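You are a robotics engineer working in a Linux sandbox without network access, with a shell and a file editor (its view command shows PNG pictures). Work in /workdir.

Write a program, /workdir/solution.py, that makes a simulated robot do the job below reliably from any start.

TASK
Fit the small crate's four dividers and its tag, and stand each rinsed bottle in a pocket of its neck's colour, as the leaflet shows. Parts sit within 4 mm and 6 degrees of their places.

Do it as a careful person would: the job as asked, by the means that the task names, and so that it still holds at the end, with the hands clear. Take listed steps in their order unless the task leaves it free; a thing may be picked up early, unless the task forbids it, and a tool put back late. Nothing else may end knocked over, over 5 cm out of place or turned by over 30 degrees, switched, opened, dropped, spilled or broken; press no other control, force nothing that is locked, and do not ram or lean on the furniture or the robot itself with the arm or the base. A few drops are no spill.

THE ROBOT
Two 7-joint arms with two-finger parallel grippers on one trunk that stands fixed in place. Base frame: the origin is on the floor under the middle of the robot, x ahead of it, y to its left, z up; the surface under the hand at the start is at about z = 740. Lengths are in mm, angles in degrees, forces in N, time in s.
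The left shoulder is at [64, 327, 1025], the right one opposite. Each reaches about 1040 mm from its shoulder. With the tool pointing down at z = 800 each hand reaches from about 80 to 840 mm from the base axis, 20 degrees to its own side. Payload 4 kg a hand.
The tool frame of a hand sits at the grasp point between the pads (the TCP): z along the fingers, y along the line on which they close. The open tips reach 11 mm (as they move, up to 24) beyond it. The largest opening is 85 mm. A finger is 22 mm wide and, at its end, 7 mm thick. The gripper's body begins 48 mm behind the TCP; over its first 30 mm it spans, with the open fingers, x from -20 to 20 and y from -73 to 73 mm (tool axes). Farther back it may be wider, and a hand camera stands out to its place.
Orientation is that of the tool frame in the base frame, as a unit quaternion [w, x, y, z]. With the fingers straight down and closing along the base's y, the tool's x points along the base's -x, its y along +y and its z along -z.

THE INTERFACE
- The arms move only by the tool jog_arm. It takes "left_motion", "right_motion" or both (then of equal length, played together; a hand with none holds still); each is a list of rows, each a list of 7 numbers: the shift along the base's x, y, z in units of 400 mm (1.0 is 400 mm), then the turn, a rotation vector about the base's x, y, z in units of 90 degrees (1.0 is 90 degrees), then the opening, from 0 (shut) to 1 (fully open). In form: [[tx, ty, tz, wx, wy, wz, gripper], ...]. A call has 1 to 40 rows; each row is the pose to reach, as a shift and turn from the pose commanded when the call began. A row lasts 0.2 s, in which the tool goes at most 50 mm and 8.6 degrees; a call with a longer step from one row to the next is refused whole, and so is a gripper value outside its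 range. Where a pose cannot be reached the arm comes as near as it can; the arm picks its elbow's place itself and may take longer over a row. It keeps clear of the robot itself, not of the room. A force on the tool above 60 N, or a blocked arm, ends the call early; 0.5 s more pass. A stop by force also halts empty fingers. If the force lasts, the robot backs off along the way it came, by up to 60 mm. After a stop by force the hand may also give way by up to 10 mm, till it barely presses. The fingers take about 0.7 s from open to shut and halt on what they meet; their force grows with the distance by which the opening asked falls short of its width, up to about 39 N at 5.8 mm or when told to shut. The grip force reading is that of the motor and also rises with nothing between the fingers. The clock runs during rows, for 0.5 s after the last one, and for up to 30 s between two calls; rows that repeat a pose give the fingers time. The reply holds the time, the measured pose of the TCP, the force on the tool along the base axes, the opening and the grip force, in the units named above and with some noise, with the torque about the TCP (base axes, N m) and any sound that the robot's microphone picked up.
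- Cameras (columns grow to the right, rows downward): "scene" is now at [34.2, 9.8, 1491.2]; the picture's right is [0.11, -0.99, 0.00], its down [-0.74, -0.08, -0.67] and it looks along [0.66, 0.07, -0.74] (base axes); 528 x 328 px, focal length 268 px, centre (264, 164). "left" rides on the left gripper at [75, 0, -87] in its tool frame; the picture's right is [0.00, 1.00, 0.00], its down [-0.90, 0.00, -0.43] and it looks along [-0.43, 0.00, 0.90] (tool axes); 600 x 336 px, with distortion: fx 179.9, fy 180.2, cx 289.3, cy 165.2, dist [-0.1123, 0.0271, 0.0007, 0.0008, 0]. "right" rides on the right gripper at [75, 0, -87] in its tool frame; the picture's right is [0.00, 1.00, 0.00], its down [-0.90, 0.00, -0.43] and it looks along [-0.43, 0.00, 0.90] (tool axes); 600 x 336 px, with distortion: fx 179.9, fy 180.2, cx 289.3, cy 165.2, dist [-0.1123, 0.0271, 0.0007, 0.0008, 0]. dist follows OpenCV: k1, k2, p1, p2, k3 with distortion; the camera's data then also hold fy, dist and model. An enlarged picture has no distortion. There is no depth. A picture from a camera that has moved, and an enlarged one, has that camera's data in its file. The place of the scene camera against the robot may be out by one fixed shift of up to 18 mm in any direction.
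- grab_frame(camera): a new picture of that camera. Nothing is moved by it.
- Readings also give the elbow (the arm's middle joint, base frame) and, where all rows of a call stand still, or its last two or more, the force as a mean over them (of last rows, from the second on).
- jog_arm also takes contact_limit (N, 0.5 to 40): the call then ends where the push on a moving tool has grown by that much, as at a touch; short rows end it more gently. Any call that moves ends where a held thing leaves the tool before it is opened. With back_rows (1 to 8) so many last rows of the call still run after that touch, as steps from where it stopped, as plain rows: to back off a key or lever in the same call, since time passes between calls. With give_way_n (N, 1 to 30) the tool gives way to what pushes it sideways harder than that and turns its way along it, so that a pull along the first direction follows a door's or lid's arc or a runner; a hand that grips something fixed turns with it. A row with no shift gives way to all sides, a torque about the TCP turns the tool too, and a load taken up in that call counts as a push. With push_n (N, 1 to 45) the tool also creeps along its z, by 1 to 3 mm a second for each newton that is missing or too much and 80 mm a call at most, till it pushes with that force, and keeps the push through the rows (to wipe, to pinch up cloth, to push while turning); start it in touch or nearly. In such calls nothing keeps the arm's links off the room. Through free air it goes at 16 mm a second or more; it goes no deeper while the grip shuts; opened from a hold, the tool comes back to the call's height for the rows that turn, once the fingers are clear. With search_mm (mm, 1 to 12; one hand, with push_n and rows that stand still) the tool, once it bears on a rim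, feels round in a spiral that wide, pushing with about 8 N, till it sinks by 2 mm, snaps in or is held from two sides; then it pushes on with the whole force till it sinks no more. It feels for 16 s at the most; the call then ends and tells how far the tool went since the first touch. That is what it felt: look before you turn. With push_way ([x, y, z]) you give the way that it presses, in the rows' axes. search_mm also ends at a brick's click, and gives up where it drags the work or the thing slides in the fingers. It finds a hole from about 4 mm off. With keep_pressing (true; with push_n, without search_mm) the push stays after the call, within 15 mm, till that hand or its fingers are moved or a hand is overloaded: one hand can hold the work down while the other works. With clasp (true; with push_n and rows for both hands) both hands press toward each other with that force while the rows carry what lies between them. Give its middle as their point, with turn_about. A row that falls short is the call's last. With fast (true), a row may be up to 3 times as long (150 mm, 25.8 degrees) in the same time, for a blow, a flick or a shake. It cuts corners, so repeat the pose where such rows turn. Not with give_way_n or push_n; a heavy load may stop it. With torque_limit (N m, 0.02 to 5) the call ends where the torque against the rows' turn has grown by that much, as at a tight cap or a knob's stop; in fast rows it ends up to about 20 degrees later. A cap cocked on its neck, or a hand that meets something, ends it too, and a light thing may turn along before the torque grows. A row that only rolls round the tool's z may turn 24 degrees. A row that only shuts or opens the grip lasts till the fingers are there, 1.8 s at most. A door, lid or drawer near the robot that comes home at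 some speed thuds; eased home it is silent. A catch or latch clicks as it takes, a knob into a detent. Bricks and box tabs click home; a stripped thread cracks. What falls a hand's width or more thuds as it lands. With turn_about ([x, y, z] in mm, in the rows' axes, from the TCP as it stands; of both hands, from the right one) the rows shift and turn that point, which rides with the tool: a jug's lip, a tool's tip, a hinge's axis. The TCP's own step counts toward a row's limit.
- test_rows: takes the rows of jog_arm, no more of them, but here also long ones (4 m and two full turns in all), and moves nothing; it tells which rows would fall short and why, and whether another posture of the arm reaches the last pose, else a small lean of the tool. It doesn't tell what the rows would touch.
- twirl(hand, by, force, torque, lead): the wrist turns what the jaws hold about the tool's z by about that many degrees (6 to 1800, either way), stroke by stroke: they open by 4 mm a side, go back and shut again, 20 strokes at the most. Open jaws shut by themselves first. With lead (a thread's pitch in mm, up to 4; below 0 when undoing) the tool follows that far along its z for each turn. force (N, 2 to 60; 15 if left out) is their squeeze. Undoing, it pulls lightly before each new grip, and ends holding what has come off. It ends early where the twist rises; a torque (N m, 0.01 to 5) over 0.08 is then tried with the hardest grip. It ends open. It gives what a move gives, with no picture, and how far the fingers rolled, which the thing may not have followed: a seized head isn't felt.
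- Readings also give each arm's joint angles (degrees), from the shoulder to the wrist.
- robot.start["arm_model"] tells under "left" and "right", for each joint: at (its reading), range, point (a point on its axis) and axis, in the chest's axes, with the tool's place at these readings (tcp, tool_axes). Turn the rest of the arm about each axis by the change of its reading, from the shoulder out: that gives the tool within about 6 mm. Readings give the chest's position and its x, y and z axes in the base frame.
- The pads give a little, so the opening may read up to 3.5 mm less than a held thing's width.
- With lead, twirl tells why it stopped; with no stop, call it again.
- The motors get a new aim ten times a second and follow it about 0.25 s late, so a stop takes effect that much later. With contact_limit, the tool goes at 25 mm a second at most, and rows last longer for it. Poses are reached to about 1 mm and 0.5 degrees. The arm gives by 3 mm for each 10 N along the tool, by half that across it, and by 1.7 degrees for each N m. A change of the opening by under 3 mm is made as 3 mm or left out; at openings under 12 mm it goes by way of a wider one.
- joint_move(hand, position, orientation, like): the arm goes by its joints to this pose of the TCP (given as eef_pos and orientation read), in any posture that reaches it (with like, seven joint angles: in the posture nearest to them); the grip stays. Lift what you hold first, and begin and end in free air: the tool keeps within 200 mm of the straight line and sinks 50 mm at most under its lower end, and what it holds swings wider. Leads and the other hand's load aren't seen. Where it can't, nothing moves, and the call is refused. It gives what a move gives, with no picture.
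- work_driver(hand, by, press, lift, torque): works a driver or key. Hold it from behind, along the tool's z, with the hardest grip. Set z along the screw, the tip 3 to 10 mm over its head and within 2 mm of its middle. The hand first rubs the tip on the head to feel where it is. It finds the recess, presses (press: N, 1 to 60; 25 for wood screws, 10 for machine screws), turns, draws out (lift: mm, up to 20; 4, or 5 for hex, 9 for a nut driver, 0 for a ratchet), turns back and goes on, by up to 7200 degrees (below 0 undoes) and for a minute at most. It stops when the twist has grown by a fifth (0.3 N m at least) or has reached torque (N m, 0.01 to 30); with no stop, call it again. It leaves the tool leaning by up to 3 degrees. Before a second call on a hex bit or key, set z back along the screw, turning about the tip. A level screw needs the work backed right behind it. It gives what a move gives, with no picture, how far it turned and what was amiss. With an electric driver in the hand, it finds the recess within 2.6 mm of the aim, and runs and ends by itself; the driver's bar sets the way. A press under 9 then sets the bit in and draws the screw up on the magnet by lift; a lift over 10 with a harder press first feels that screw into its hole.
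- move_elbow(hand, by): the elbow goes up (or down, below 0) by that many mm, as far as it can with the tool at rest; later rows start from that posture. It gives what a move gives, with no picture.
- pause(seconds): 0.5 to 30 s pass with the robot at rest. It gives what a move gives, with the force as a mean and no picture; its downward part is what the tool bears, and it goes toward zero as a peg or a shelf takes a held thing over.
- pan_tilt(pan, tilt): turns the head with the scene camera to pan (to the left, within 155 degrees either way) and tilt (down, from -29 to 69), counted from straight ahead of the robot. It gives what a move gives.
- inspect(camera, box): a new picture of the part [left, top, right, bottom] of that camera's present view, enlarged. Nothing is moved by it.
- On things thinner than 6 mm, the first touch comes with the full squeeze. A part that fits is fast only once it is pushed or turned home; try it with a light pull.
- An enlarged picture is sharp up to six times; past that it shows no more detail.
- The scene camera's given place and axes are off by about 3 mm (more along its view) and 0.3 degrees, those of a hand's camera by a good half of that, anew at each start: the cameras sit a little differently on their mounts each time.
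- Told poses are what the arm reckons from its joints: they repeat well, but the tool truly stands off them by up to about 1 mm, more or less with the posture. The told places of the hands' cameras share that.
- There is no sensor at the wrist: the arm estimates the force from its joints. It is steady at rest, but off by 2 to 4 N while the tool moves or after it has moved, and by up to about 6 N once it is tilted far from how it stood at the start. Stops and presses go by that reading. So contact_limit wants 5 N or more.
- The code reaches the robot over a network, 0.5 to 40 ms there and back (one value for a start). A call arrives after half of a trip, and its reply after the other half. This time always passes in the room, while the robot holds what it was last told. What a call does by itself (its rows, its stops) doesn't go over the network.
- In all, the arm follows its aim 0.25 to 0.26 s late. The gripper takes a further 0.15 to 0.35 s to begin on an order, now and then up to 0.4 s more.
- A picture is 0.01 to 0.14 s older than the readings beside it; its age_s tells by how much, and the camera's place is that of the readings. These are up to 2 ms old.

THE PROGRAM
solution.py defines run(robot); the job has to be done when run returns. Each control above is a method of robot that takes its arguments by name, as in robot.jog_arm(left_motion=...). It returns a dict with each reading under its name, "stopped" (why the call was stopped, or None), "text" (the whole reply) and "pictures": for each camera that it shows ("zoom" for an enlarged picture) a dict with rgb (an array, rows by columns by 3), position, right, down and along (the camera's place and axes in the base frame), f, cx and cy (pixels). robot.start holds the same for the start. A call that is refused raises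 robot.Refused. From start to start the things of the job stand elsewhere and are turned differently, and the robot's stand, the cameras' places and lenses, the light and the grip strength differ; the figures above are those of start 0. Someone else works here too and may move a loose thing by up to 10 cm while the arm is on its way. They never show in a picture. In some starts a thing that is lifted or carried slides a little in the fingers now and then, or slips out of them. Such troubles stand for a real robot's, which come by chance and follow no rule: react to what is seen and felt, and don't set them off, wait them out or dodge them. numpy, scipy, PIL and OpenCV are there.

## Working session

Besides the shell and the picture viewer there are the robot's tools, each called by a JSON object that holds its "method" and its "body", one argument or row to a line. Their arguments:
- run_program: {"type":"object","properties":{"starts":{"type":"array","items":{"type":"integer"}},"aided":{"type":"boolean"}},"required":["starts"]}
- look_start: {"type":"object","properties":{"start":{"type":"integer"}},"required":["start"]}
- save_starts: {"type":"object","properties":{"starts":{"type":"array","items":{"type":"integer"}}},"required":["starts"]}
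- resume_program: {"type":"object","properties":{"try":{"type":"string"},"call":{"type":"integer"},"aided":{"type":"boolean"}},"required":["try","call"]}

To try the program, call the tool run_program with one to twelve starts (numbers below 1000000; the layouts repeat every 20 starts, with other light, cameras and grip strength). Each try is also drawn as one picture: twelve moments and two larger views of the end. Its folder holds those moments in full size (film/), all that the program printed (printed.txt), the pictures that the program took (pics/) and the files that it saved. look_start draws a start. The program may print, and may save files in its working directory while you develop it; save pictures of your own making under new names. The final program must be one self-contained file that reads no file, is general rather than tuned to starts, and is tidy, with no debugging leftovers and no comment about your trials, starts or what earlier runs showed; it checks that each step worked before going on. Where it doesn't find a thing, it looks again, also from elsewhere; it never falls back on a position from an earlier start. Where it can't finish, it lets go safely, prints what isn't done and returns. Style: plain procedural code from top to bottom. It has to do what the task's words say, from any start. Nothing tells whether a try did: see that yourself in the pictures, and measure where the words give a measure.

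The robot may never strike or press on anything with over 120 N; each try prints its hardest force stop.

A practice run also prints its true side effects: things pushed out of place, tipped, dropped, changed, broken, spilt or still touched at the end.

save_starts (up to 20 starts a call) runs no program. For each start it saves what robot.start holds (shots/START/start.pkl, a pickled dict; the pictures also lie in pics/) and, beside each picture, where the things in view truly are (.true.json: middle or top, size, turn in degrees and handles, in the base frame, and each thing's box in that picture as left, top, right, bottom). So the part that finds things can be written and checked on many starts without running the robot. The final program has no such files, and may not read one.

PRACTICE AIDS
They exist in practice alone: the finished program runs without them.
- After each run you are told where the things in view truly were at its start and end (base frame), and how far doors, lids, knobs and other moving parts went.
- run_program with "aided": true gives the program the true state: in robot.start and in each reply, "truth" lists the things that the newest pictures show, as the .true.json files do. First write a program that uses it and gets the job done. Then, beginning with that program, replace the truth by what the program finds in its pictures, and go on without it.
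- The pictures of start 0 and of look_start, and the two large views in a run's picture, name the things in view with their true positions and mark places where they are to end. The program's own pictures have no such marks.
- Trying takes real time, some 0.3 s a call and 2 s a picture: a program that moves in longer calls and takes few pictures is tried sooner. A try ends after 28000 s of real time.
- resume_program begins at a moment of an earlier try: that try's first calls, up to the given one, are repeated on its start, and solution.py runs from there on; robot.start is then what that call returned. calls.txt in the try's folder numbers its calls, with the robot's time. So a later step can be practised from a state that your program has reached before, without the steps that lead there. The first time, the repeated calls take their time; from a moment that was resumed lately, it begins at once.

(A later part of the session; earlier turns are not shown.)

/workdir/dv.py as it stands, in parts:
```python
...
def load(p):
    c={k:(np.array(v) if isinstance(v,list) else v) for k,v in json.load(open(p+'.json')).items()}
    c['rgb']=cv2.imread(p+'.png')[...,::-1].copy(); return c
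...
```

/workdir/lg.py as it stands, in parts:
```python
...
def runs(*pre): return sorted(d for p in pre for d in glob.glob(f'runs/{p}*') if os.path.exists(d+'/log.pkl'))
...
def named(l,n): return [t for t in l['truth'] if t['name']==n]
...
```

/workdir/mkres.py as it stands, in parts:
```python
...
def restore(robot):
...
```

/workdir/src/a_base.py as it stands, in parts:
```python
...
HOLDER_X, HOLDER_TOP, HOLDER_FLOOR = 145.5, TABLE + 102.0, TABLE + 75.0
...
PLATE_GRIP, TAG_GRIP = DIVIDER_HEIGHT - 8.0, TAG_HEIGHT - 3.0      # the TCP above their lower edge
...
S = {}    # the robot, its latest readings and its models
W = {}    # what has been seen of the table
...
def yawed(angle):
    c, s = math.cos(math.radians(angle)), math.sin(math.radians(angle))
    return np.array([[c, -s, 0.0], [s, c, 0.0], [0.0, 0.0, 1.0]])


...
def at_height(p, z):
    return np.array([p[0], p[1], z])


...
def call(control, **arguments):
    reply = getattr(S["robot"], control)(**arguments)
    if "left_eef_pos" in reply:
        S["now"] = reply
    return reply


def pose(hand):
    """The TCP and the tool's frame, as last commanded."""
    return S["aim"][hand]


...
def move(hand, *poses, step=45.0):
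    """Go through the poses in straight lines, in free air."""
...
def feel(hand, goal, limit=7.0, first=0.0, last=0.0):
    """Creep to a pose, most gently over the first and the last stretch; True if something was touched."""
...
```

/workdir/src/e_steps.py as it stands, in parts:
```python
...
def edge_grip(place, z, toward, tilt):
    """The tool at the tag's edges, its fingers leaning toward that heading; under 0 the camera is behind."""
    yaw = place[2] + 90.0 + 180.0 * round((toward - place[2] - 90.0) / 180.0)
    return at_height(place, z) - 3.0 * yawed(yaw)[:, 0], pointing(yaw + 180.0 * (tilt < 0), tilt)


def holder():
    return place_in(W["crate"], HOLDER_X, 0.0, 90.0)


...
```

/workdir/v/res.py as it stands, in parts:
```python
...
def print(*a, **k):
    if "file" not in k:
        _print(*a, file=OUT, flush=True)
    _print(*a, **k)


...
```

```bash
cd /workdir && sed -n 300,352p src/e_steps.py
```

```text
def fit_divider(length, offset):
    what = "the long divider" if length == LONG else "a short divider"
    if (length, offset) in W["let_in"]:
        place = groove(length, offset)
        routes = [[along_line(place, z, place[2] + turn, tilt) for z in (PLATE_CARRY, RIM)]
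                  for tilt in PLATE_TILTS for turn in (0.0, 180.0)]
        begin_route("left", what, routes, np.arange(len(routes)), 0.0)
        see_crate("left")
    else:
        bring_crate_into_reach()
        let_divider_in(what, length, offset)
    press_home("left", what, at_height(groove(length, offset), FLOOR + DIVIDER_HEIGHT), pose("left")[1])
    move("left", (at_height(pose("left")[0], PLATE_CARRY), pose("left")[1]))
    view = see_crate("left")
    if not divider_shows(view, length, groove(length, offset)):
        raise Setback(f"{what} is not in its grooves")


# ---------------------------------------------------------------------------- the bottles

def level_path(start, goal, spare):
    """The corners of a level path for a carried bottle, round those that stand."""
    shoulder = S["arm"]["left"]["shoulder"][:2]
    ends = np.array([start[:2], goal[:2]])
    grid = np.mgrid[220:900:40, -300:600:40].reshape(2, -1).T
    out = np.linalg.norm(grid - shoulder, axis=1)
    usable = ((out > 260.0) & (out < np.linalg.norm(ends - shoulder, axis=1).max())
              & (grid[:, 0] < ends[:, 0].max() + 30.0) & (grid[:, 1] < W["left_bound"] - 110.0))
    nodes = np.vstack([ends, grid[usable]])
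    gap = np.full((len(nodes), len(nodes)), 999.0)
    for bottle in W["bottles"]:
        if bottle is not spare and is_upright(bottle):
            gap = np.minimum(gap, segment_distance(bottle["foot"][:2], nodes[:, None], nodes[None]))
    cost = (np.linalg.norm(nodes[:, None] - nodes[None], axis=-1) + 60.0
            + 10.0 * penalty(gap, 56.0, 68.0) + 4.0 * np.maximum(0.0, 90.0 - gap))
    total, before = dijkstra(cost, indices=1, return_predecessors=True)
    if total[0] > 10.0 * UNFIT:
        raise Setback("the bottles leave no way through")
    path = [0]
    while path[-1] != 1:
        path.append(before[path[-1]])
    return nodes[path]


def delivery(corners, target, yaws, tilt):
    """The poses along a level path, turning evenly from one yaw to the other, and down to the target."""
    run = np.cumsum([0.0, *np.linalg.norm(np.diff(corners, axis=0), axis=1)])
    turned = yaws[0] + wrapped(yaws[1] - yaws[0]) * run / max(run[-1], 1.0)
    return ([(at_height(corner, BOTTLE_CARRY), pointing(yaw, tilt)) for corner, yaw in zip(corners, turned)]
            + [(target + UP * COLLAR_GRIP, pointing(turned[-1], tilt))])


def outward(point):
```

```bash
cd /workdir && cat > src/p_tag2.py <<'EOF'

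def run(robot):
    hand = restore(robot)
    ex, ey = yawed(W["crate"][2]).T[:2]
    tilt = 10 if pose(hand)[1][:, 0] @ ex < 0 else -10
    p, R = edge_grip(holder(), HOLDER_TOP + TAG_GRIP + 12.0, W["crate"][2] + 180.0, tilt)
    move(hand, (p + 8 * ex, R), step=20.0)
    tru = call("grab_frame", camera=hand)["truth"]
    print("belief", W["crate"], "tilt", tilt, [t for t in tru if t["name"] in ("small crate", "crate tag")])
    for inward in (-2, -3, -4, -5, -6, -7, -8, -2, -1, 0, 1, 2, -2, -2):
        q = p - inward * ex - 0.6 * ey
        move(hand, (q, R), step=20.0)
        f0 = np.array(S["now"][hand + "_contact_force"])
        t = feel(hand, (at_height(q, 881.0), R), limit=10, first=26.0, last=26.0)
        m = np.array(S["now"][hand + "_eef_pos"])
        f1 = np.array(S["now"][hand + "_contact_force"])
        tr1 = [t for t in call("grab_frame", camera=hand)["truth"] if t["name"] == "crate tag"][0]
        move(hand, (q, R), step=20.0)
        tr = [t for t in call("grab_frame", camera=hand)["truth"] if t["name"] == "crate tag"][0]
        print(f"inward {inward}: {m[2]:.0f}{'t' if t else ''}({(m - p) @ ey:+.1f},{-(m - p) @ ex:+.1f})", "F", f0 @ yawed(W["crate"][2]), f1 @ yawed(W["crate"][2]),
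              "down", (tr1["centre"] - at_height(W["crate"], 0)) @ yawed(W["crate"][2]), tr1["tilt"],
              "| in hand", (tr["centre"] - pose(hand)[0]) @ yawed(W["crate"][2]), tr["tilt"])
EOF
python3 mkres.py 022_start219 src/p_tag2.py
```

```text
call 666 right
```

{"method": "resume_program", "body": {
  "try": "022_start219",
  "call": 666,
  "aided": true
}}

```text
start 219: the program ran to its end; ended at 1000 s after 71 calls; force stops 0; side effects: cr tag is still touched; picture: runs/024_start219/film.png
truly, at the start (base frame, mm): small crate middle [617.0, 112.0, 800.0], turned -90.0 degrees; long divider middle [481.0, 109.0, 803.0], turned -97.0 degrees; short divider middle [457.0, 192.0, 803.0], turned -97.0 degrees; short divider middle [438.0, 33.0, 803.0], turned -97.0 degrees; short divider middle [423.0, 196.0, 803.0], turned -97.0 degrees; crate tag middle [404.0, 37.0, 785.0], turned -97.0 degrees; green-necked bottle middle [608.0, -249.0, 772.0], turned 90.0 degrees; green-necked bottle middle [660.0, 328.0, 854.0], turned 139.0 degrees; orange-necked bottle middle [608.0, -401.0, 772.0], turned -90.0 degrees; orange-necked bottle middle [484.0, 361.0, 854.0], turned 1.0 degrees; pink-necked bottle middle [616.0, -173.0, 772.0], turned 90.0 degrees; pink-necked bottle middle [648.0, 518.0, 854.0], turned -166.0 degrees; purple-necked bottle middle [616.0, -325.0, 772.0], turned 90.0 degrees; purple-necked bottle middle [495.0, 477.0, 854.0], turned 163.0 degrees; small tub middle [612.0, -287.0, 775.0], turned -90.0 degrees; divider rack middle [447.0, 113.0, 753.0], turned -97.0 degrees
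truly, at the end (base frame, mm): small crate middle [617.0, 112.0, 800.0], turned -90.0 degrees; long divider middle [617.0, 116.0, 801.0], turned -91.0 degrees; short divider middle [617.0, 47.0, 801.0], turned 0.0 degrees; short divider middle [618.0, 186.0, 801.0], turned 180.0 degrees; short divider middle [617.0, 116.0, 801.0], turned 180.0 degrees; crate tag middle [617.0, -32.0, 892.0], turned 179.0 degrees; green-necked bottle middle [583.0, 220.0, 860.0], turned -11.0 degrees; green-necked bottle middle [652.0, 219.0, 860.0], turned 132.0 degrees; orange-necked bottle middle [582.0, 151.0, 860.0], turned 94.0 degrees; orange-necked bottle middle [653.0, 151.0, 860.0], turned -43.0 degrees; pink-necked bottle middle [583.0, 83.0, 860.0], turned 159.0 degrees; pink-necked bottle middle [651.0, 83.0, 860.0], turned 24.0 degrees; purple-necked bottle middle [582.0, 14.0, 860.0], turned 124.0 degrees; purple-necked bottle middle [655.0, 14.0, 860.0], turned 91.0 degrees; divider rack middle [447.0, 113.0, 753.0], turned -97.0 degrees; small tub middle [612.0, -287.0, 775.0], turned -90.0 degrees
belief [617.8 116.5 -90.3] tilt -10 [{'name': 'small crate', 'centre': [617.0, 112.0, 800.0], 'size': [297.0, 164.0, 120.0], 'yaw': -90.0, 'tilt': 0, 'foot_top_z': [740.0, 860.0]}, {'name': 'crate tag', 'centre': [617.0, -36.0, 891.0], 'size': [50.0, 3.0, 75.0], 'yaw': -179.0, 'tilt': 0, 'foot_top_z': [853.0, 928.0]}]
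inward -2: 887t(-1.0,-2.4) F [ 4.2 -1.6  0.9] [ 2.6 -0.4  1.2] down [146.6  -1.2 853. ] 0 | in hand [ -4.    0.4 -34. ] 0
inward -3: 887t(-0.3,-2.9) F [0.7 2.6 1.1] [ 1.5 -2.3  2.1] down [146.5  -0.2 853. ] 0 | in hand [ -5.    0.4 -34. ] 0
inward -4: 887t(-0.4,-3.5) F [ 1.6 -1.3  0.9] [ 1.4 -0.2  1.4] down [147.5  -0.2 853. ] 0 | in hand [ -3.9  -0.6 -34. ] 0
inward -5: 887t(-1.5,-4.8) F [ 2.3 -0.5  0. ] [ 0.5 -2.   1.7] down [147.6  -1.2 853. ] 2 | in hand [ -5.    0.4 -35. ] 3
inward -6: 887t(+0.2,-5.7) F [ 2.  -3.2  1. ] [-0.6 -0.9  1.8] down [148.5  -0.2 853. ] 4 | in hand [ -4.    0.4 -34. ] 4
inward -7: 887(-0.2,-6.8) F [ 1.7 -1.4 -0.2] [-0.5 -1.6  8.9] down [148.5  -0.2 852. ] 5 | in hand [ -6.6  -0.2 -34.6] 6
inward -8: 888t(-0.8,-7.4) F [ 1.6 -1.1 -0.8] [ 0.3 -0.4  0.5] down [149.6  -1.2 853. ] 6 | in hand [ -6.    0.4 -33. ] 6
inward -2: 887(-0.7,-2.6) F [ 6.1 -1.9  0.8] [ 3.8 -1.9  8.3] down [146.6  -1.2 852. ] 0 | in hand [ -4.8   0.7 -34.8] 1
inward -1: 912t(-0.3,-1.2) F [3.8 0.  1.3] [ 2.2 -0.9 -0.1] down [145.5  -0.2 877. ] 1 | in hand [ -5.    0.4 -34. ] 1
inward 0: 887t(+0.1,-1.4) F [ 3.8 -1.6  0.9] [ 5.3 -2.2  1.6] down [145.5  -0.2 853. ] 3 | in hand [ -4.9  -0.6 -35. ] 5
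inward 1: 908t(-1.1,+1.4) F [ 1.8 -1.4 -2. ] [ 3.3 -1.3  2.9] down [144.6  -1.2 874. ] 6 | in hand [ -3.9  -0.6 -34. ] 6
inward 2: 909t(-1.3,+1.9) F [ 0.9 -1.6 -0.3] [ 3.6 -1.2  2.6] down [143.6  -1.2 875. ] 7 | in hand [ -4.    0.4 -34. ] 7
inward -2: 914t(+0.1,-0.6) F [ 0.6 -0.7 -1. ] [ 1.9 -1.   0.8] down [146.5  -0.2 879. ] 7 | in hand [ -1.9  -0.6 -34. ] 7
inward -2: 914t(-1.0,-2.3) F [ 0.2 -1.9  0.1] [ 2.4 -0.7  1.4] down [148.6  -1.2 879. ] 7 | in hand [ -2.    0.4 -34. ] 7
```

```bash
cd /workdir && cat lg.py && cat src/dev.py && ls runs | tr '\n' ' ' && ls runs/022_start219 && ls t_*.py v/*.py 2>/dev/null | tr '\n' ' '
```

```text
"""offline access to dev logs (log.pkl)"""
from tr import loadsol, draw, tile
import glob,os,pickle,cv2,numpy as np
np.set_printoptions(precision=2,suppress=True,linewidth=200)
def runs(*pre): return sorted(d for p in pre for d in glob.glob(f'runs/{p}*') if os.path.exists(d+'/log.pkl'))
def logs(run,*kinds):
    P=pickle.load(open(run+'/log.pkl','rb'))
    files=sorted(glob.glob(run+'/pics/*.png'),key=lambda f:int(os.path.basename(f).split('_')[0]))
    files=[f for f in files if not os.path.basename(f).startswith('000_')]
    for s,f in zip(P['shots'],files): s['file']=f; assert f.endswith(s['name']+'.png'),(f,s['name'])
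    for i,l in enumerate(P['log']): l.update(shots=P['shots'][l['first']:l['last']],gains=P['gains'],run=run,i=i)
    return [l for l in P['log'] if not kinds or l['kind'] in kinds]
def setup(m,l):
    """state as before the look; returns its pictures, developed"""
    m.W.clear(); m.W.update(pickle.loads(pickle.dumps(l['world']))); m.S.update(gains=dict(l['gains']),errors={k:v.copy() for k,v in l['errors'].items()},patch_edges=m.patch_edges(),
        load={h:({'what':w} if w else None) for h,w in l['load'].items()})
    return [m.developed(s['camera'],dict(s,rgb=cv2.imread(s['file'])[...,::-1].copy())) for s in l['shots']]
def named(l,n): return [t for t in l['truth'] if t['name']==n]
def nearest(l,n,p): return min(named(l,n),key=lambda t:np.linalg.norm(np.array(t['centre'])[:2]-p[:2]))
def tplace(t): return np.array([*t['centre'][:2],t['yaw']],float)
def tcrate(m,l): return m.place_in(tplace(named(l,'small crate')[0]),-4.5,0)
def bgr(v,sc=1): return cv2.resize((np.clip(v['rgb'][...,::-1],0,1)*255).astype(np.uint8),None,fx=sc,fy=sc,interpolation=cv2.INTER_CUBIC)


# ======== development hooks ========
import pickle, time, os
D = {"truth": [], "log": [], "n": 0, "shots": [], "known": [], "depth": 0, "fits": []}
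_call = call
np.set_printoptions(precision=1, suppress=True, linewidth=220)
OUT = open("log.txt", "w")


def say(*a):
    print(*a, file=OUT, flush=True)


_print = print


def print(*a, **k):
    if "file" not in k:
        _print(*a, file=OUT, flush=True)
    _print(*a, **k)


def note_truth(truth):
    for t in truth:
        c = np.array(t["centre"], float)
        D["truth"] = [u for u in D["truth"] if not (u["name"] == t["name"] and np.linalg.norm(u["centre"] - c) < 12)] + [t]
        if not any(u["name"] == t["name"] and np.linalg.norm(u["centre"] - c) < 6 for u in D["known"]):
            near = [h for h in HANDS if "load" in S and S["load"][h] and np.linalg.norm(pose(h)[0] - c) < 130]
            inside = "crate" in W and box_distance(c - 20 * UP, *W["boxes"]["crate"]) < 3 and t["name"] != "small crate"
            if D["n"] > 30:
                say("HELD" if near else "INSIDE" if inside else "NEW", t["name"], t["centre"], t.get("yaw"), t.get("tilt"),
                    (c - pose(near[0])[0]) @ pose(near[0])[1] if near else "", "call", D["n"])
            D["known"].append(t)


def call(control, **a):
    r = _call(control, **a)
    D["n"] += 1
    if control in ("grab_frame", "inspect"):
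        name = "zoom" if control == "inspect" else a["camera"]
        D["shots"].append(dict({k: v for k, v in r["pictures"][name].items() if k != "rgb"}, camera=a["camera"], name=name, n=D["n"]))
        note_truth(r.get("truth", []))
    if control in ("jog_arm", "joint_move"):
        h = a.get("hand") or ("left" if "left_motion" in a else "right")
        say(f"  #{D['n']} t={r['time']} {control[:3]} {h[0]} p={r[h+'_eef_pos']} F={r[h+'_contact_force']} M={r[h+'_moment']} o={r[h+'_opening']} q={np.round(r[h+'_joint angles']).astype(int).tolist()}",
            "lim" if "contact_limit" in a else "", (r["stopped"] or "")[:90])
        extra = [l for l in r["text"].split("\n") if "sound" in l or "short" in l or "heard" in l]
        if extra: say("     TEXT", extra)
    return r


_fit = fit


def fit(*a):
    r = _fit(*a); D["fits"].append(r); return r


def nearest(name, p):
    ts = [t for t in D["truth"] if t["name"] == name]
    return min(ts, key=lambda t: np.linalg.norm(np.array(t["centre"])[:2] - p[:2])) if ts else None


def off(place, name, back=0.0):
    t = nearest(name, place)
    if t is None: return "-"
    e = np.array([place[0] - t["centre"][0], place[1] - t["centre"][1], 0]) @ yawed(t["yaw"]) + [back, 0, 0]
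    return np.array([e[0], e[1], (place[2] - t["yaw"] + 90) % 180 - 90])


def boff(b):
    t = nearest(b["colour"] + "-necked bottle", b["foot"] + 114 * b["axis"])
    return "-" if t is None else b["foot"] + 114 * b["axis"] - t["centre"]


def report(kind, a):
    q = " ".join(f"{r[2]:.2f}" for r in D["fits"][-4:])
    if kind == "survey":
        say("SURVEY crate", W.get("crate"), off(W["crate"], "small crate", 4.5) if "crate" in W else "", "plates", len(W["plates"]), "tag", W["tag"], "scene", S["errors"]["scene"][:3],
            "bottles", len(W["bottles"]), *[f"{b['colour'][:2]}{'S' if is_upright(b) else 'L'}{boff(b)}" for b in W["bottles"] if "side" not in b])
    if kind == "calibrate":
        say("CALIB", a[0], np.array2string(S["errors"][a[0]], precision=2), "crate", off(W["crate"], "small crate", 4.5), "scene", S["errors"]["scene"][:3], q)
    if kind == "see_crate":
        say("CRATE", a[0], (S["load"][a[0]] or {}).get("what"), off(W["crate"], "small crate", 4.5), q, "SCENE" * (len(D["fits"]) > 2))
    if kind == "see_plate":
        say("PLATE", off(a[1]["place"], "long divider" if a[1]["length"] == LONG else "short divider"), q, D["fits"][-1][1] if D["fits"] else "")
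    if kind == "see_plate" and a[1]["leans"]:
        say("LEAN", a[1]["slot"], slot_lean(a[1]["slot"], a[1]["place"]), "top", round(a[1]["top"], 1))
    if kind == "see_bottle":
        b = a[1]; miss = min(np.linalg.norm((b["foot"] - pocket(W["crate"], b["colour"], s))[:2]) for s in (1, -1))
        say("BOTTLE", a[0], b["colour"], b["foot"], boff(b), f"{max([r[2] for r in D['fits']] + [0]):.2f}", f"MISS {miss:.1f}" if miss < 30 and b["foot"][2] < 760 else "")
    if kind == "see_tag":
        say("TAG", off(W["tag"], "crate tag"), q)
    if kind == "divider_shows":
        say("DIVIDER", q, D["fits"][-1][0] - a[2])


def logged(kind):
    inner = globals()[kind]

    def outer(*a, **k):
        first = len(D["shots"]); D["fits"] = []
        if kind != "divider_shows": D["truth"] = []
        entry = pickle.loads(pickle.dumps(dict(kind=kind, n=D["n"], world=W, errors=S["errors"], args=[x for x in a if not (isinstance(x, dict) and "rgb" in x)],
                                               load={h: (S["load"][h] or {}).get("what") for h in HANDS})))
        try:
            return inner(*a, **k)
        finally:
            report(kind, a)
            D["log"].append(dict(entry, first=first, last=len(D["shots"]), truth=D["truth"], now={k: v for k, v in S["now"].items() if k not in ("pictures", "text", "arm_model", "truth")}))
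            pickle.dump(dict(log=D["log"], shots=D["shots"], gains=S["gains"]), open("log.pkl", "wb"))
    globals()[kind] = outer


for kind in ("seek_divider", "survey", "calibrate", "see_crate", "see_plate", "see_bottle", "see_tag", "divider_shows"):
    logged(kind)

_attempt = attempt
_clear = clear_hands


def clear_hands():
    import sys, traceback
    e = sys.exc_info()[1]
    if e is not None and not isinstance(e, Setback): print("UNEXPECTED", traceback.format_exc()[-900:])
    _clear()




def attempt(what, step, *a):
    say("=====", what, "t", S["now"]["time"], "cpu", round(time.process_time()))
    return _attempt(what, step, *a)


_choose = choose


def choose(hand, routes, costs, width, spare=None):
    b = _choose(hand, routes, costs, width, spare)
    say("CHOOSE", hand, len(routes), "->", b[0], "cost", round(float(b[2]), 1), "prior", None if b[0] is None else round(float(costs[b[0]]), 1), b[1])
    return b


_run = run


def run(robot):
    _run(robot)
    say("FINAL PICTURE", D["n"])
    try:
        call("pan_tilt", pan=2.0, tilt=50.0)
        crate_pictures("scene")
    except Exception as e:
        say("final picture failed", e)
002_start1 003_start0 004_start7 005_start0 006_start7 007_start1 007_start7 008_start1 008_start7 009_start1 010_start20 010_start23 010_start33 010_start36 011_start100 011_start101 011_start102 011_start103 011_start104 011_start105 011_start106 011_start107 011_start108 011_start109 011_start110 011_start111 012_start112 012_start113 012_start114 012_start115 012_start116 012_start117 012_start118 012_start119 013_start122 013_start125 014_start121 014_start123 014_start124 014_start126 014_start127 014_start128 014_start129 014_start130 014_start131 014_start132 014_start133 014_start134 015_start140 015_start142 015_start143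 015_start145 015_start149 015_start150 015_start151 015_start155 015_start156 015_start157 015_start158 015_start159 016_start161 016_start162 016_start164 016_start166 016_start170 016_start179 017_start162 017_start164 017_start166 017_start173 017_start177 017_start179 018_start162 018_start164 018_start166 018_start177 019_start125 019_start182 019_start188 020_start125 020_start182 020_start188 021_start200 021_start201 021_start203 021_start205 021_start206 021_start207 021_start209 021_start212 021_start213 021_start214 021_start216 021_start219 022_start201 022_start203 022_start219 023_start219 024_start219 calls.txt
film
film.png
log.pkl
log.txt
pics
printed.txt
solution.py
t_b.py t_bc.py t_blank.py t_cal.py t_edge.py t_end.py t_ends.py t_hs.py t_ht.py t_ht2.py t_l.py t_p.py t_pan.py t_pc.py t_prof.py t_sc.py t_sd.py t_sd2.py t_sd3.py t_v.py t_wall.py t_wall2.py t_x.py v/_m.py v/fakesol.py v/res.py 
```

```bash
cd /workdir && export OMP_NUM_THREADS=1 && cat > t_tagerr.py <<'EOF'
from lg import *
import re
from scipy.spatial.transform import Rotation
def yawed(a):
    c,s=np.cos(np.radians(a)),np.sin(np.radians(a)); return np.array([[c,-s,0],[s,c,0],[0,0,1]])
rows=[]
for run in runs('013','014','016','017','018','019','020','022'):
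    P=pickle.load(open(run+'/log.pkl','rb'))
    L=[l for l in P['log'] if l['kind']=='see_crate' and 'the tag' in l['load'].values() and named(l,'crate tag')]
    E=re.findall(r'CRATE \w+ the tag \[([^\]]*)\]',open(run+'/log.txt').read())
    if not L or not E: continue
    l=L[0]; e=np.array(E[0].split(),float); h=[k for k,v in l['load'].items() if v][0]
    t=named(l,'crate tag')[0]; yaw=l['world']['crate'][2]
    w,x,y,z=l['now'][h+'_orientation']; R=Rotation.from_quat([x,y,z,w]).as_matrix()
    d=(np.array(t['centre'])-l['now'][h+'_eef_pos'])@yawed(yaw)
    tx=R[:,0]@yawed(yaw); tz=R[:,2]@yawed(yaw)
    tot=d[:2]+[3,0]+e[:2]+[0,np.radians(e[2])*145]
    rows.append([*tot,d[2],*d[:2]])
    print(run[5:],h[0],'tool z',tz,'cam',round(tx[0]),'inhand',d,'tilt',t['tilt'],'crate err',e,'total',tot)
rows=np.array(rows);print(rows.mean(0),rows.std(0))
EOF
python3 t_tagerr.py
```

```text
013_start122 r tool z [-0.17  0.   -0.98] cam 1 inhand [ -3.4  -0.  -34. ] tilt 0 crate err [0.2 1.1 0.3] total [-0.2   1.86]
013_start125 r tool z [-0.17 -0.   -0.98] cam -1 inhand [ -4.93  -0.27 -40.9 ] tilt 4 crate err [ 0.5 -0.  -0.2] total [-1.43 -0.78]
014_start121 l tool z [-0.18 -0.   -0.98] cam -1 inhand [ -2.51  -0.05 -35.2 ] tilt 0 crate err [ 0.1 -0.   0.2] total [0.59 0.45]
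014_start123 l tool z [-0.18  0.   -0.98] cam -1 inhand [ -5.    -0.46 -34.9 ] tilt 0 crate err [2.  0.3 0. ] total [-0.   -0.16]
014_start124 r tool z [-0.17  0.   -0.98] cam -1 inhand [ -3.9  -0.1 -35.1] tilt 0 crate err [-0.5  0.   0.1] total [-1.4   0.16]
014_start126 r tool z [-0.17  0.   -0.98] cam 1 inhand [ -3.02  -0.23 -38.9 ] tilt 0 crate err [-0.1 -0.4  0.2] total [-0.12 -0.13]
014_start127 r tool z [-0.17  0.   -0.98] cam 1 inhand [ -3.25   1.   -34.3 ] tilt 0 crate err [1.2 0.6 0.5] total [0.95 2.86]
014_start128 r tool z [-0.17  0.   -0.98] cam 1 inhand [ -2.6    0.16 -40.7 ] tilt 0 crate err [-1.7  0.6  0.1] total [-1.3   1.01]
014_start132 r tool z [-0.17  0.   -0.98] cam -1 inhand [ -4.51  -0.1  -34.8 ] tilt 0 crate err [ 0.7  1.2 -0.5] total [-0.81 -0.17]
014_start133 l tool z [-0.18 -0.   -0.98] cam -1 inhand [ -2.63  -0.14 -34.1 ] tilt 0 crate err [0.  0.2 0.1] total [0.37 0.31]
014_start134 r tool z [-0.17 -0.   -0.99] cam 1 inhand [ -3.08   0.89 -35.  ] tilt 0 crate err [ 1.3  1.  -0.4] total [1.22 0.88]
020_start125 r tool z [-0.17  0.   -0.98] cam -1 inhand [ -3.33   0.42 -34.2 ] tilt 0 crate err [ 0.3  0.6 -0. ] total [-0.03  1.02]
020_start182 r tool z [-0.17  0.   -0.98] cam 1 inhand [ -2.7   -0.08 -34.  ] tilt 0 crate err [-0.4  0.1  0.2] total [-0.1   0.52]
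020_start188 r tool z [-0.17  0.   -0.98] cam 1 inhand [ -3.79  -0.68 -34.2 ] tilt 0 crate err [-0.2 -0.3 -0.1] total [-0.99 -1.23]
022_start201 l tool z [-0.18 -0.   -0.98] cam -1 inhand [ -4.12   0.76 -35.  ] tilt 0 crate err [ 0.6 -1.2  0.3] total [-0.52  0.32]
022_start203 l tool z [-0.17  0.   -0.99] cam -1 inhand [ -1.92   0.81 -34.2 ] tilt 0 crate err [-0.2  0.7 -0.5] total [0.88 0.24]
022_start219 r tool z [-0.17  0.   -0.98] cam 1 inhand [ -4.8   -0.32 -34.4 ] tilt 0 crate err [-0.   0.8 -0.3] total [-1.8  -0.28]
[ -0.27   0.4  -35.52  -3.5    0.09] [0.88 0.93 2.22 0.9  0.49]
```

```bash
cd /workdir && cat runs/021_start200/printed.txt | cut -c1-300; ls runs/021_start200; grep -n "MISS\|=====\|INSIDE\|CRATE" runs/022_start219/log.txt | sed -n 30,110p | cut -c1-170
```

```text
Setback with pink bottle 1: stopped in row 5 (left hand): the held thing left the tool; the commanded pose is now the measured one
The dividers, the bottles and the tag are in the crate.
calls.txt
film
film.png
pics
printed.txt
solution.py
209:CRATE left the orange bottle [-0.   1.7 -0.2] 0.61 0.61 
215:INSIDE orange-necked bottle [655.0, 149.0, 860.0] -43.0 0  call 270
216:CRATE left None [ 0.2  1.2 -0.3] 0.73 0.73 
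217:BOTTLE left orange [656.2 148.5 746.1] [ 1.2 -0.5  0.1] 0.85 MISS 3.9
228:CRATE left None [-0.3  1.3 -0.3] 0.71 0.71 
229:BOTTLE left orange [654.1 150.5 746.2] [ 1.1 -0.5  0.2] 0.96 MISS 1.3
230:===== orange bottle 2 t 396.3 cpu 20
258:CRATE left the orange bottle [-0.1  1.5 -0.3] 0.63 0.63 
264:INSIDE orange-necked bottle [582.0, 151.0, 860.0] 94.0 0  call 325
265:CRATE left None [ 0.2  1.5 -0.3] 0.72 0.72 
266:BOTTLE left orange [583.1 150.5 746.1] [ 1.1 -0.5  0.1] 0.73 MISS 1.2
269:===== pink bottle 1 t 462.9 cpu 24
286:CRATE left the pink bottle [ 0.6  1.8 -0.3] 0.23 0.23 
295:INSIDE pink-necked bottle [655.0, 83.0, 860.0] 24.0 0  call 359
297:CRATE left None [ 0.8  1.5 -0.3] 0.39 0.40 
298:BOTTLE left pink [655.8  82.  746. ] [ 0.8 -1.   0. ] 0.73 MISS 3.2
309:CRATE left None [ 0.5  1.5 -0.2] 0.40 0.40 
310:BOTTLE left pink [655.2  82.  746.1] [ 0.2 -1.   0.1] 0.77 MISS 2.5
321:CRATE left None [ 0.6  1.4 -0.2] 0.40 0.40 
322:BOTTLE left pink [656.   82.4 746.2] [ 1.  -0.6  0.2] 0.81 MISS 3.5
333:CRATE left None [ 0.7  1.6 -0.3] 0.42 0.42 
334:BOTTLE left pink [654.5  84.1 746.2] [ 0.5 -0.9  0.2] 0.81 MISS 3.4
345:CRATE left None [ 0.5  1.3 -0.3] 0.40 0.40 
346:BOTTLE left pink [656.   82.4 746.3] [ 1.  -0.6  0.3] 0.77 MISS 3.5
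357:CRATE left None [ 0.7  1.6 -0.2] 0.40 0.40 
358:BOTTLE left pink [656.1  82.6 746.4] [ 1.1 -0.4  0.4] 0.77 MISS 3.5
374:BOTTLE left pink [657.2  83.4 746.2] [ 1.2 -0.6  0.2] 0.88 MISS 4.9
381:CRATE left the pink bottle [-0.   0.2 -0.5] 0.52 0.52 
387:CRATE left None [ 0.1  0.7 -0.3] 0.59 0.58 
388:BOTTLE left pink [651.8  82.5 746.2] [ 0.8 -0.5  0.2] 0.92 MISS 0.9
389:===== pink bottle 2 t 656.1 cpu 31
416:CRATE left the pink bottle [-0.5  1.1 -0.4] 0.62 0.62 
422:INSIDE pink-necked bottle [584.0, 83.0, 860.0] 159.0 0  call 526
423:CRATE left None [-0.   0.8 -0.4] 0.57 0.58 
424:BOTTLE left pink [584.1  83.  746.2] [0.1 0.  0.2] 0.73 MISS 1.2
427:===== purple bottle 1 t 726.0 cpu 34
442:CRATE left the purple bottle [-0.   0.8 -0.4] 0.14 0.14 0.59 0.60 SCENE
447:INSIDE purple-necked bottle [653.0, 9.0, 860.0] 91.0 0  call 557
449:CRATE left None [ 0.   1.1 -0.4] 0.48 0.48 
450:BOTTLE left purple [654.2   9.8 746.1] [1.2 0.8 0.1] 0.77 MISS 3.8
461:CRATE left None [ 0.2  1.  -0.3] 0.50 0.50 
462:BOTTLE left purple [650.7  10.6 746.1] [ 0.7 -0.4  0.1] 0.69 MISS 2.3
473:CRATE left None [ 0.1  0.9 -0.3] 0.53 0.53 
474:BOTTLE left purple [649.6  10.5 746.1] [ 0.6 -0.5  0.1] 0.77 MISS 3.1
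485:CRATE left None [ 0.2  1.1 -0.3] 0.49 0.51 
486:BOTTLE left purple [651.9  12.8 746.2] [ 0.9 -0.2  0.2] 0.73 MISS 0.2
487:===== purple bottle 2 t 818.5 cpu 37
514:CRATE left the purple bottle [-0.5  1.2 -0.5] 0.38 0.38 
520:INSIDE purple-necked bottle [582.0, 15.0, 860.0] 124.0 0  call 645
521:CRATE left None [-0.   0.8 -0.3] 0.39 0.38 
522:BOTTLE left purple [582.8  14.5 746.1] [ 0.8 -0.5  0.1] 0.85 MISS 1.3
525:===== the tag t 888.0 cpu 40
543:CRATE right the tag [-0.   0.8 -0.3] 0.19 0.19 0.64 0.64 SCENE
575:INSIDE crate tag [617.0, -31.0, 852.0] 179.0 0  call 704
```

```bash
cd /workdir && export OMP_NUM_THREADS=1 && cat > t_drift.py <<'EOF'
from lg import *
import sys
for run in runs(*sys.argv[1:]):
    P=pickle.load(open(run+'/log.pkl','rb'))
    hist={}
    for l in P['log']:
        c=named(l,'small crate')
        if not c: continue
        yaw=l['world']['crate'][2] if 'crate' in l['world'] else c[0]['yaw']; cs,sn=np.cos(np.radians(yaw)),np.sin(np.radians(yaw))
        for t in l['truth']:
            if 'bottle' in t['name'] and t['centre'][2]==860:
                d=np.array(t['centre'][:2])-c[0]['centre'][:2]
                x,y=d[0]*cs+d[1]*sn+4.5,-d[0]*sn+d[1]*cs
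                if abs(x)>130 or abs(y)>60: continue
                k=(round(x/69+1.5),int(np.sign(y)))
                e=(x-(k[0]-1.5)*69,y-34.5*k[1])
                h=hist.setdefault(k,[])
                if not h or np.linalg.norm(np.subtract(h[-1][2],t['centre'][:2]))>1.5: h.append((l['n'],e,t['centre'][:2]))
                hist[k+('last',)]=e
    print(run[5:],'worst',max([round(np.hypot(*v),1) for k,v in hist.items() if len(k)==3]+[0]))
    for k,h in hist.items():
        if len(k)==2 and (len(h)>1 or np.hypot(*h[-1][1])>2.9): print('   ',k,*[f"#{n}({e[0]:.0f},{e[1]:.0f})" for n,e,_ in h])
EOF
python3 t_drift.py 022 020 019 014
```

```text
014_start121 worst 2.8
    (2, -1) #368(1,-2) #384(-0,1)
    (2, 1) #425(-3,2) #441(-1,-1)
    (3, -1) #471(-1,-2) #487(0,0)
014_start123 worst 2.6
    (0, 1) #757(2,1) #773(-0,3)
    (0, -1) #811(3,-5) #827(2,1)
    (1, 1) #872(2,0) #888(0,2)
    (2, 1) #958(-2,3)
    (2, -1) #1014(-4,-0) #1030(-1,1)
    (3, 1) #1059(-1,4) #1075(-1,-0)
    (3, -1) #1116(4,-4) #1132(2,-1)
014_start124 worst 1.8
    (2, 1) #321(4,1) #337(0,-1)
014_start126 worst 2.0
    (3, -1) #470(-1,-2) #486(0,1)
014_start127 worst 3.3
    (1, -1) #329(3,2)
    (3, -1) #485(3,0) #501(-1,0)
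014_start128 worst 2.5
    (1, 1) #262(-1,3) #278(1,2)
    (2, 1) #348(3,2)
    (3, 1) #433(4,2) #449(1,3) #465(-0,2)
    (3, -1) #506(-2,-2) #522(1,0)
014_start129 worst 0
014_start130 worst 0
014_start131 worst 0
014_start132 worst 2.3
    (0, 1) #186(3,5) #202(1,1)
    (2, -1) #379(1,2) #395(1,0)
014_start133 worst 2.5
    (1, -1) #280(-3,-3) #296(-3,-1)
    (3, -1) #452(0,4) #468(-1,-3) #522(2,-1)
014_start134 worst 3.0
    (0, 1) #200(0,4) #216(0,2)
    (0, -1) #255(3,1)
    (1, 1) #284(3,5) #300(1,3)
    (3, 1) #440(3,1) #456(1,0)
019_start125 worst 0
019_start182 worst 1.0
019_start188 worst 1.7
020_start125 worst 1.7
    (0, 1) #289(3,2) #305(-1,1)
    (3, 1) #570(5,2) #586(0,0)
020_start182 worst 2.7
    (1, 1) #409(1,4) #425(1,1)
020_start188 worst 1.7
    (0, 1) #259(-1,3) #291(-3,1) #307(0,1)
    (3, 1) #568(4,2) #584(0,1)
022_start201 worst 2.3
    (0, -1) #234(0,-4) #250(-3,-1) #266(-1,-0)
    (0, 1) #305(-3,-2) #321(0,-2)
    (2, -1) #417(1,-2) #433(-1,0)
022_start203 worst 2.3
    (0, 1) #231(-2,5) #247(0,0)
    (0, -1) #286(2,-1) #302(-0,0)
    (3, 1) #470(0,3)
022_start219 worst 1.8
    (1, 1) #268(2,3) #284(-0,1)
    (2, 1) #357(-1,4) #405(-3,3) #421(-1,4) #484(-1,-0)
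    (3, 1) #555(4,2) #571(2,-1) #603(-0,0)
```

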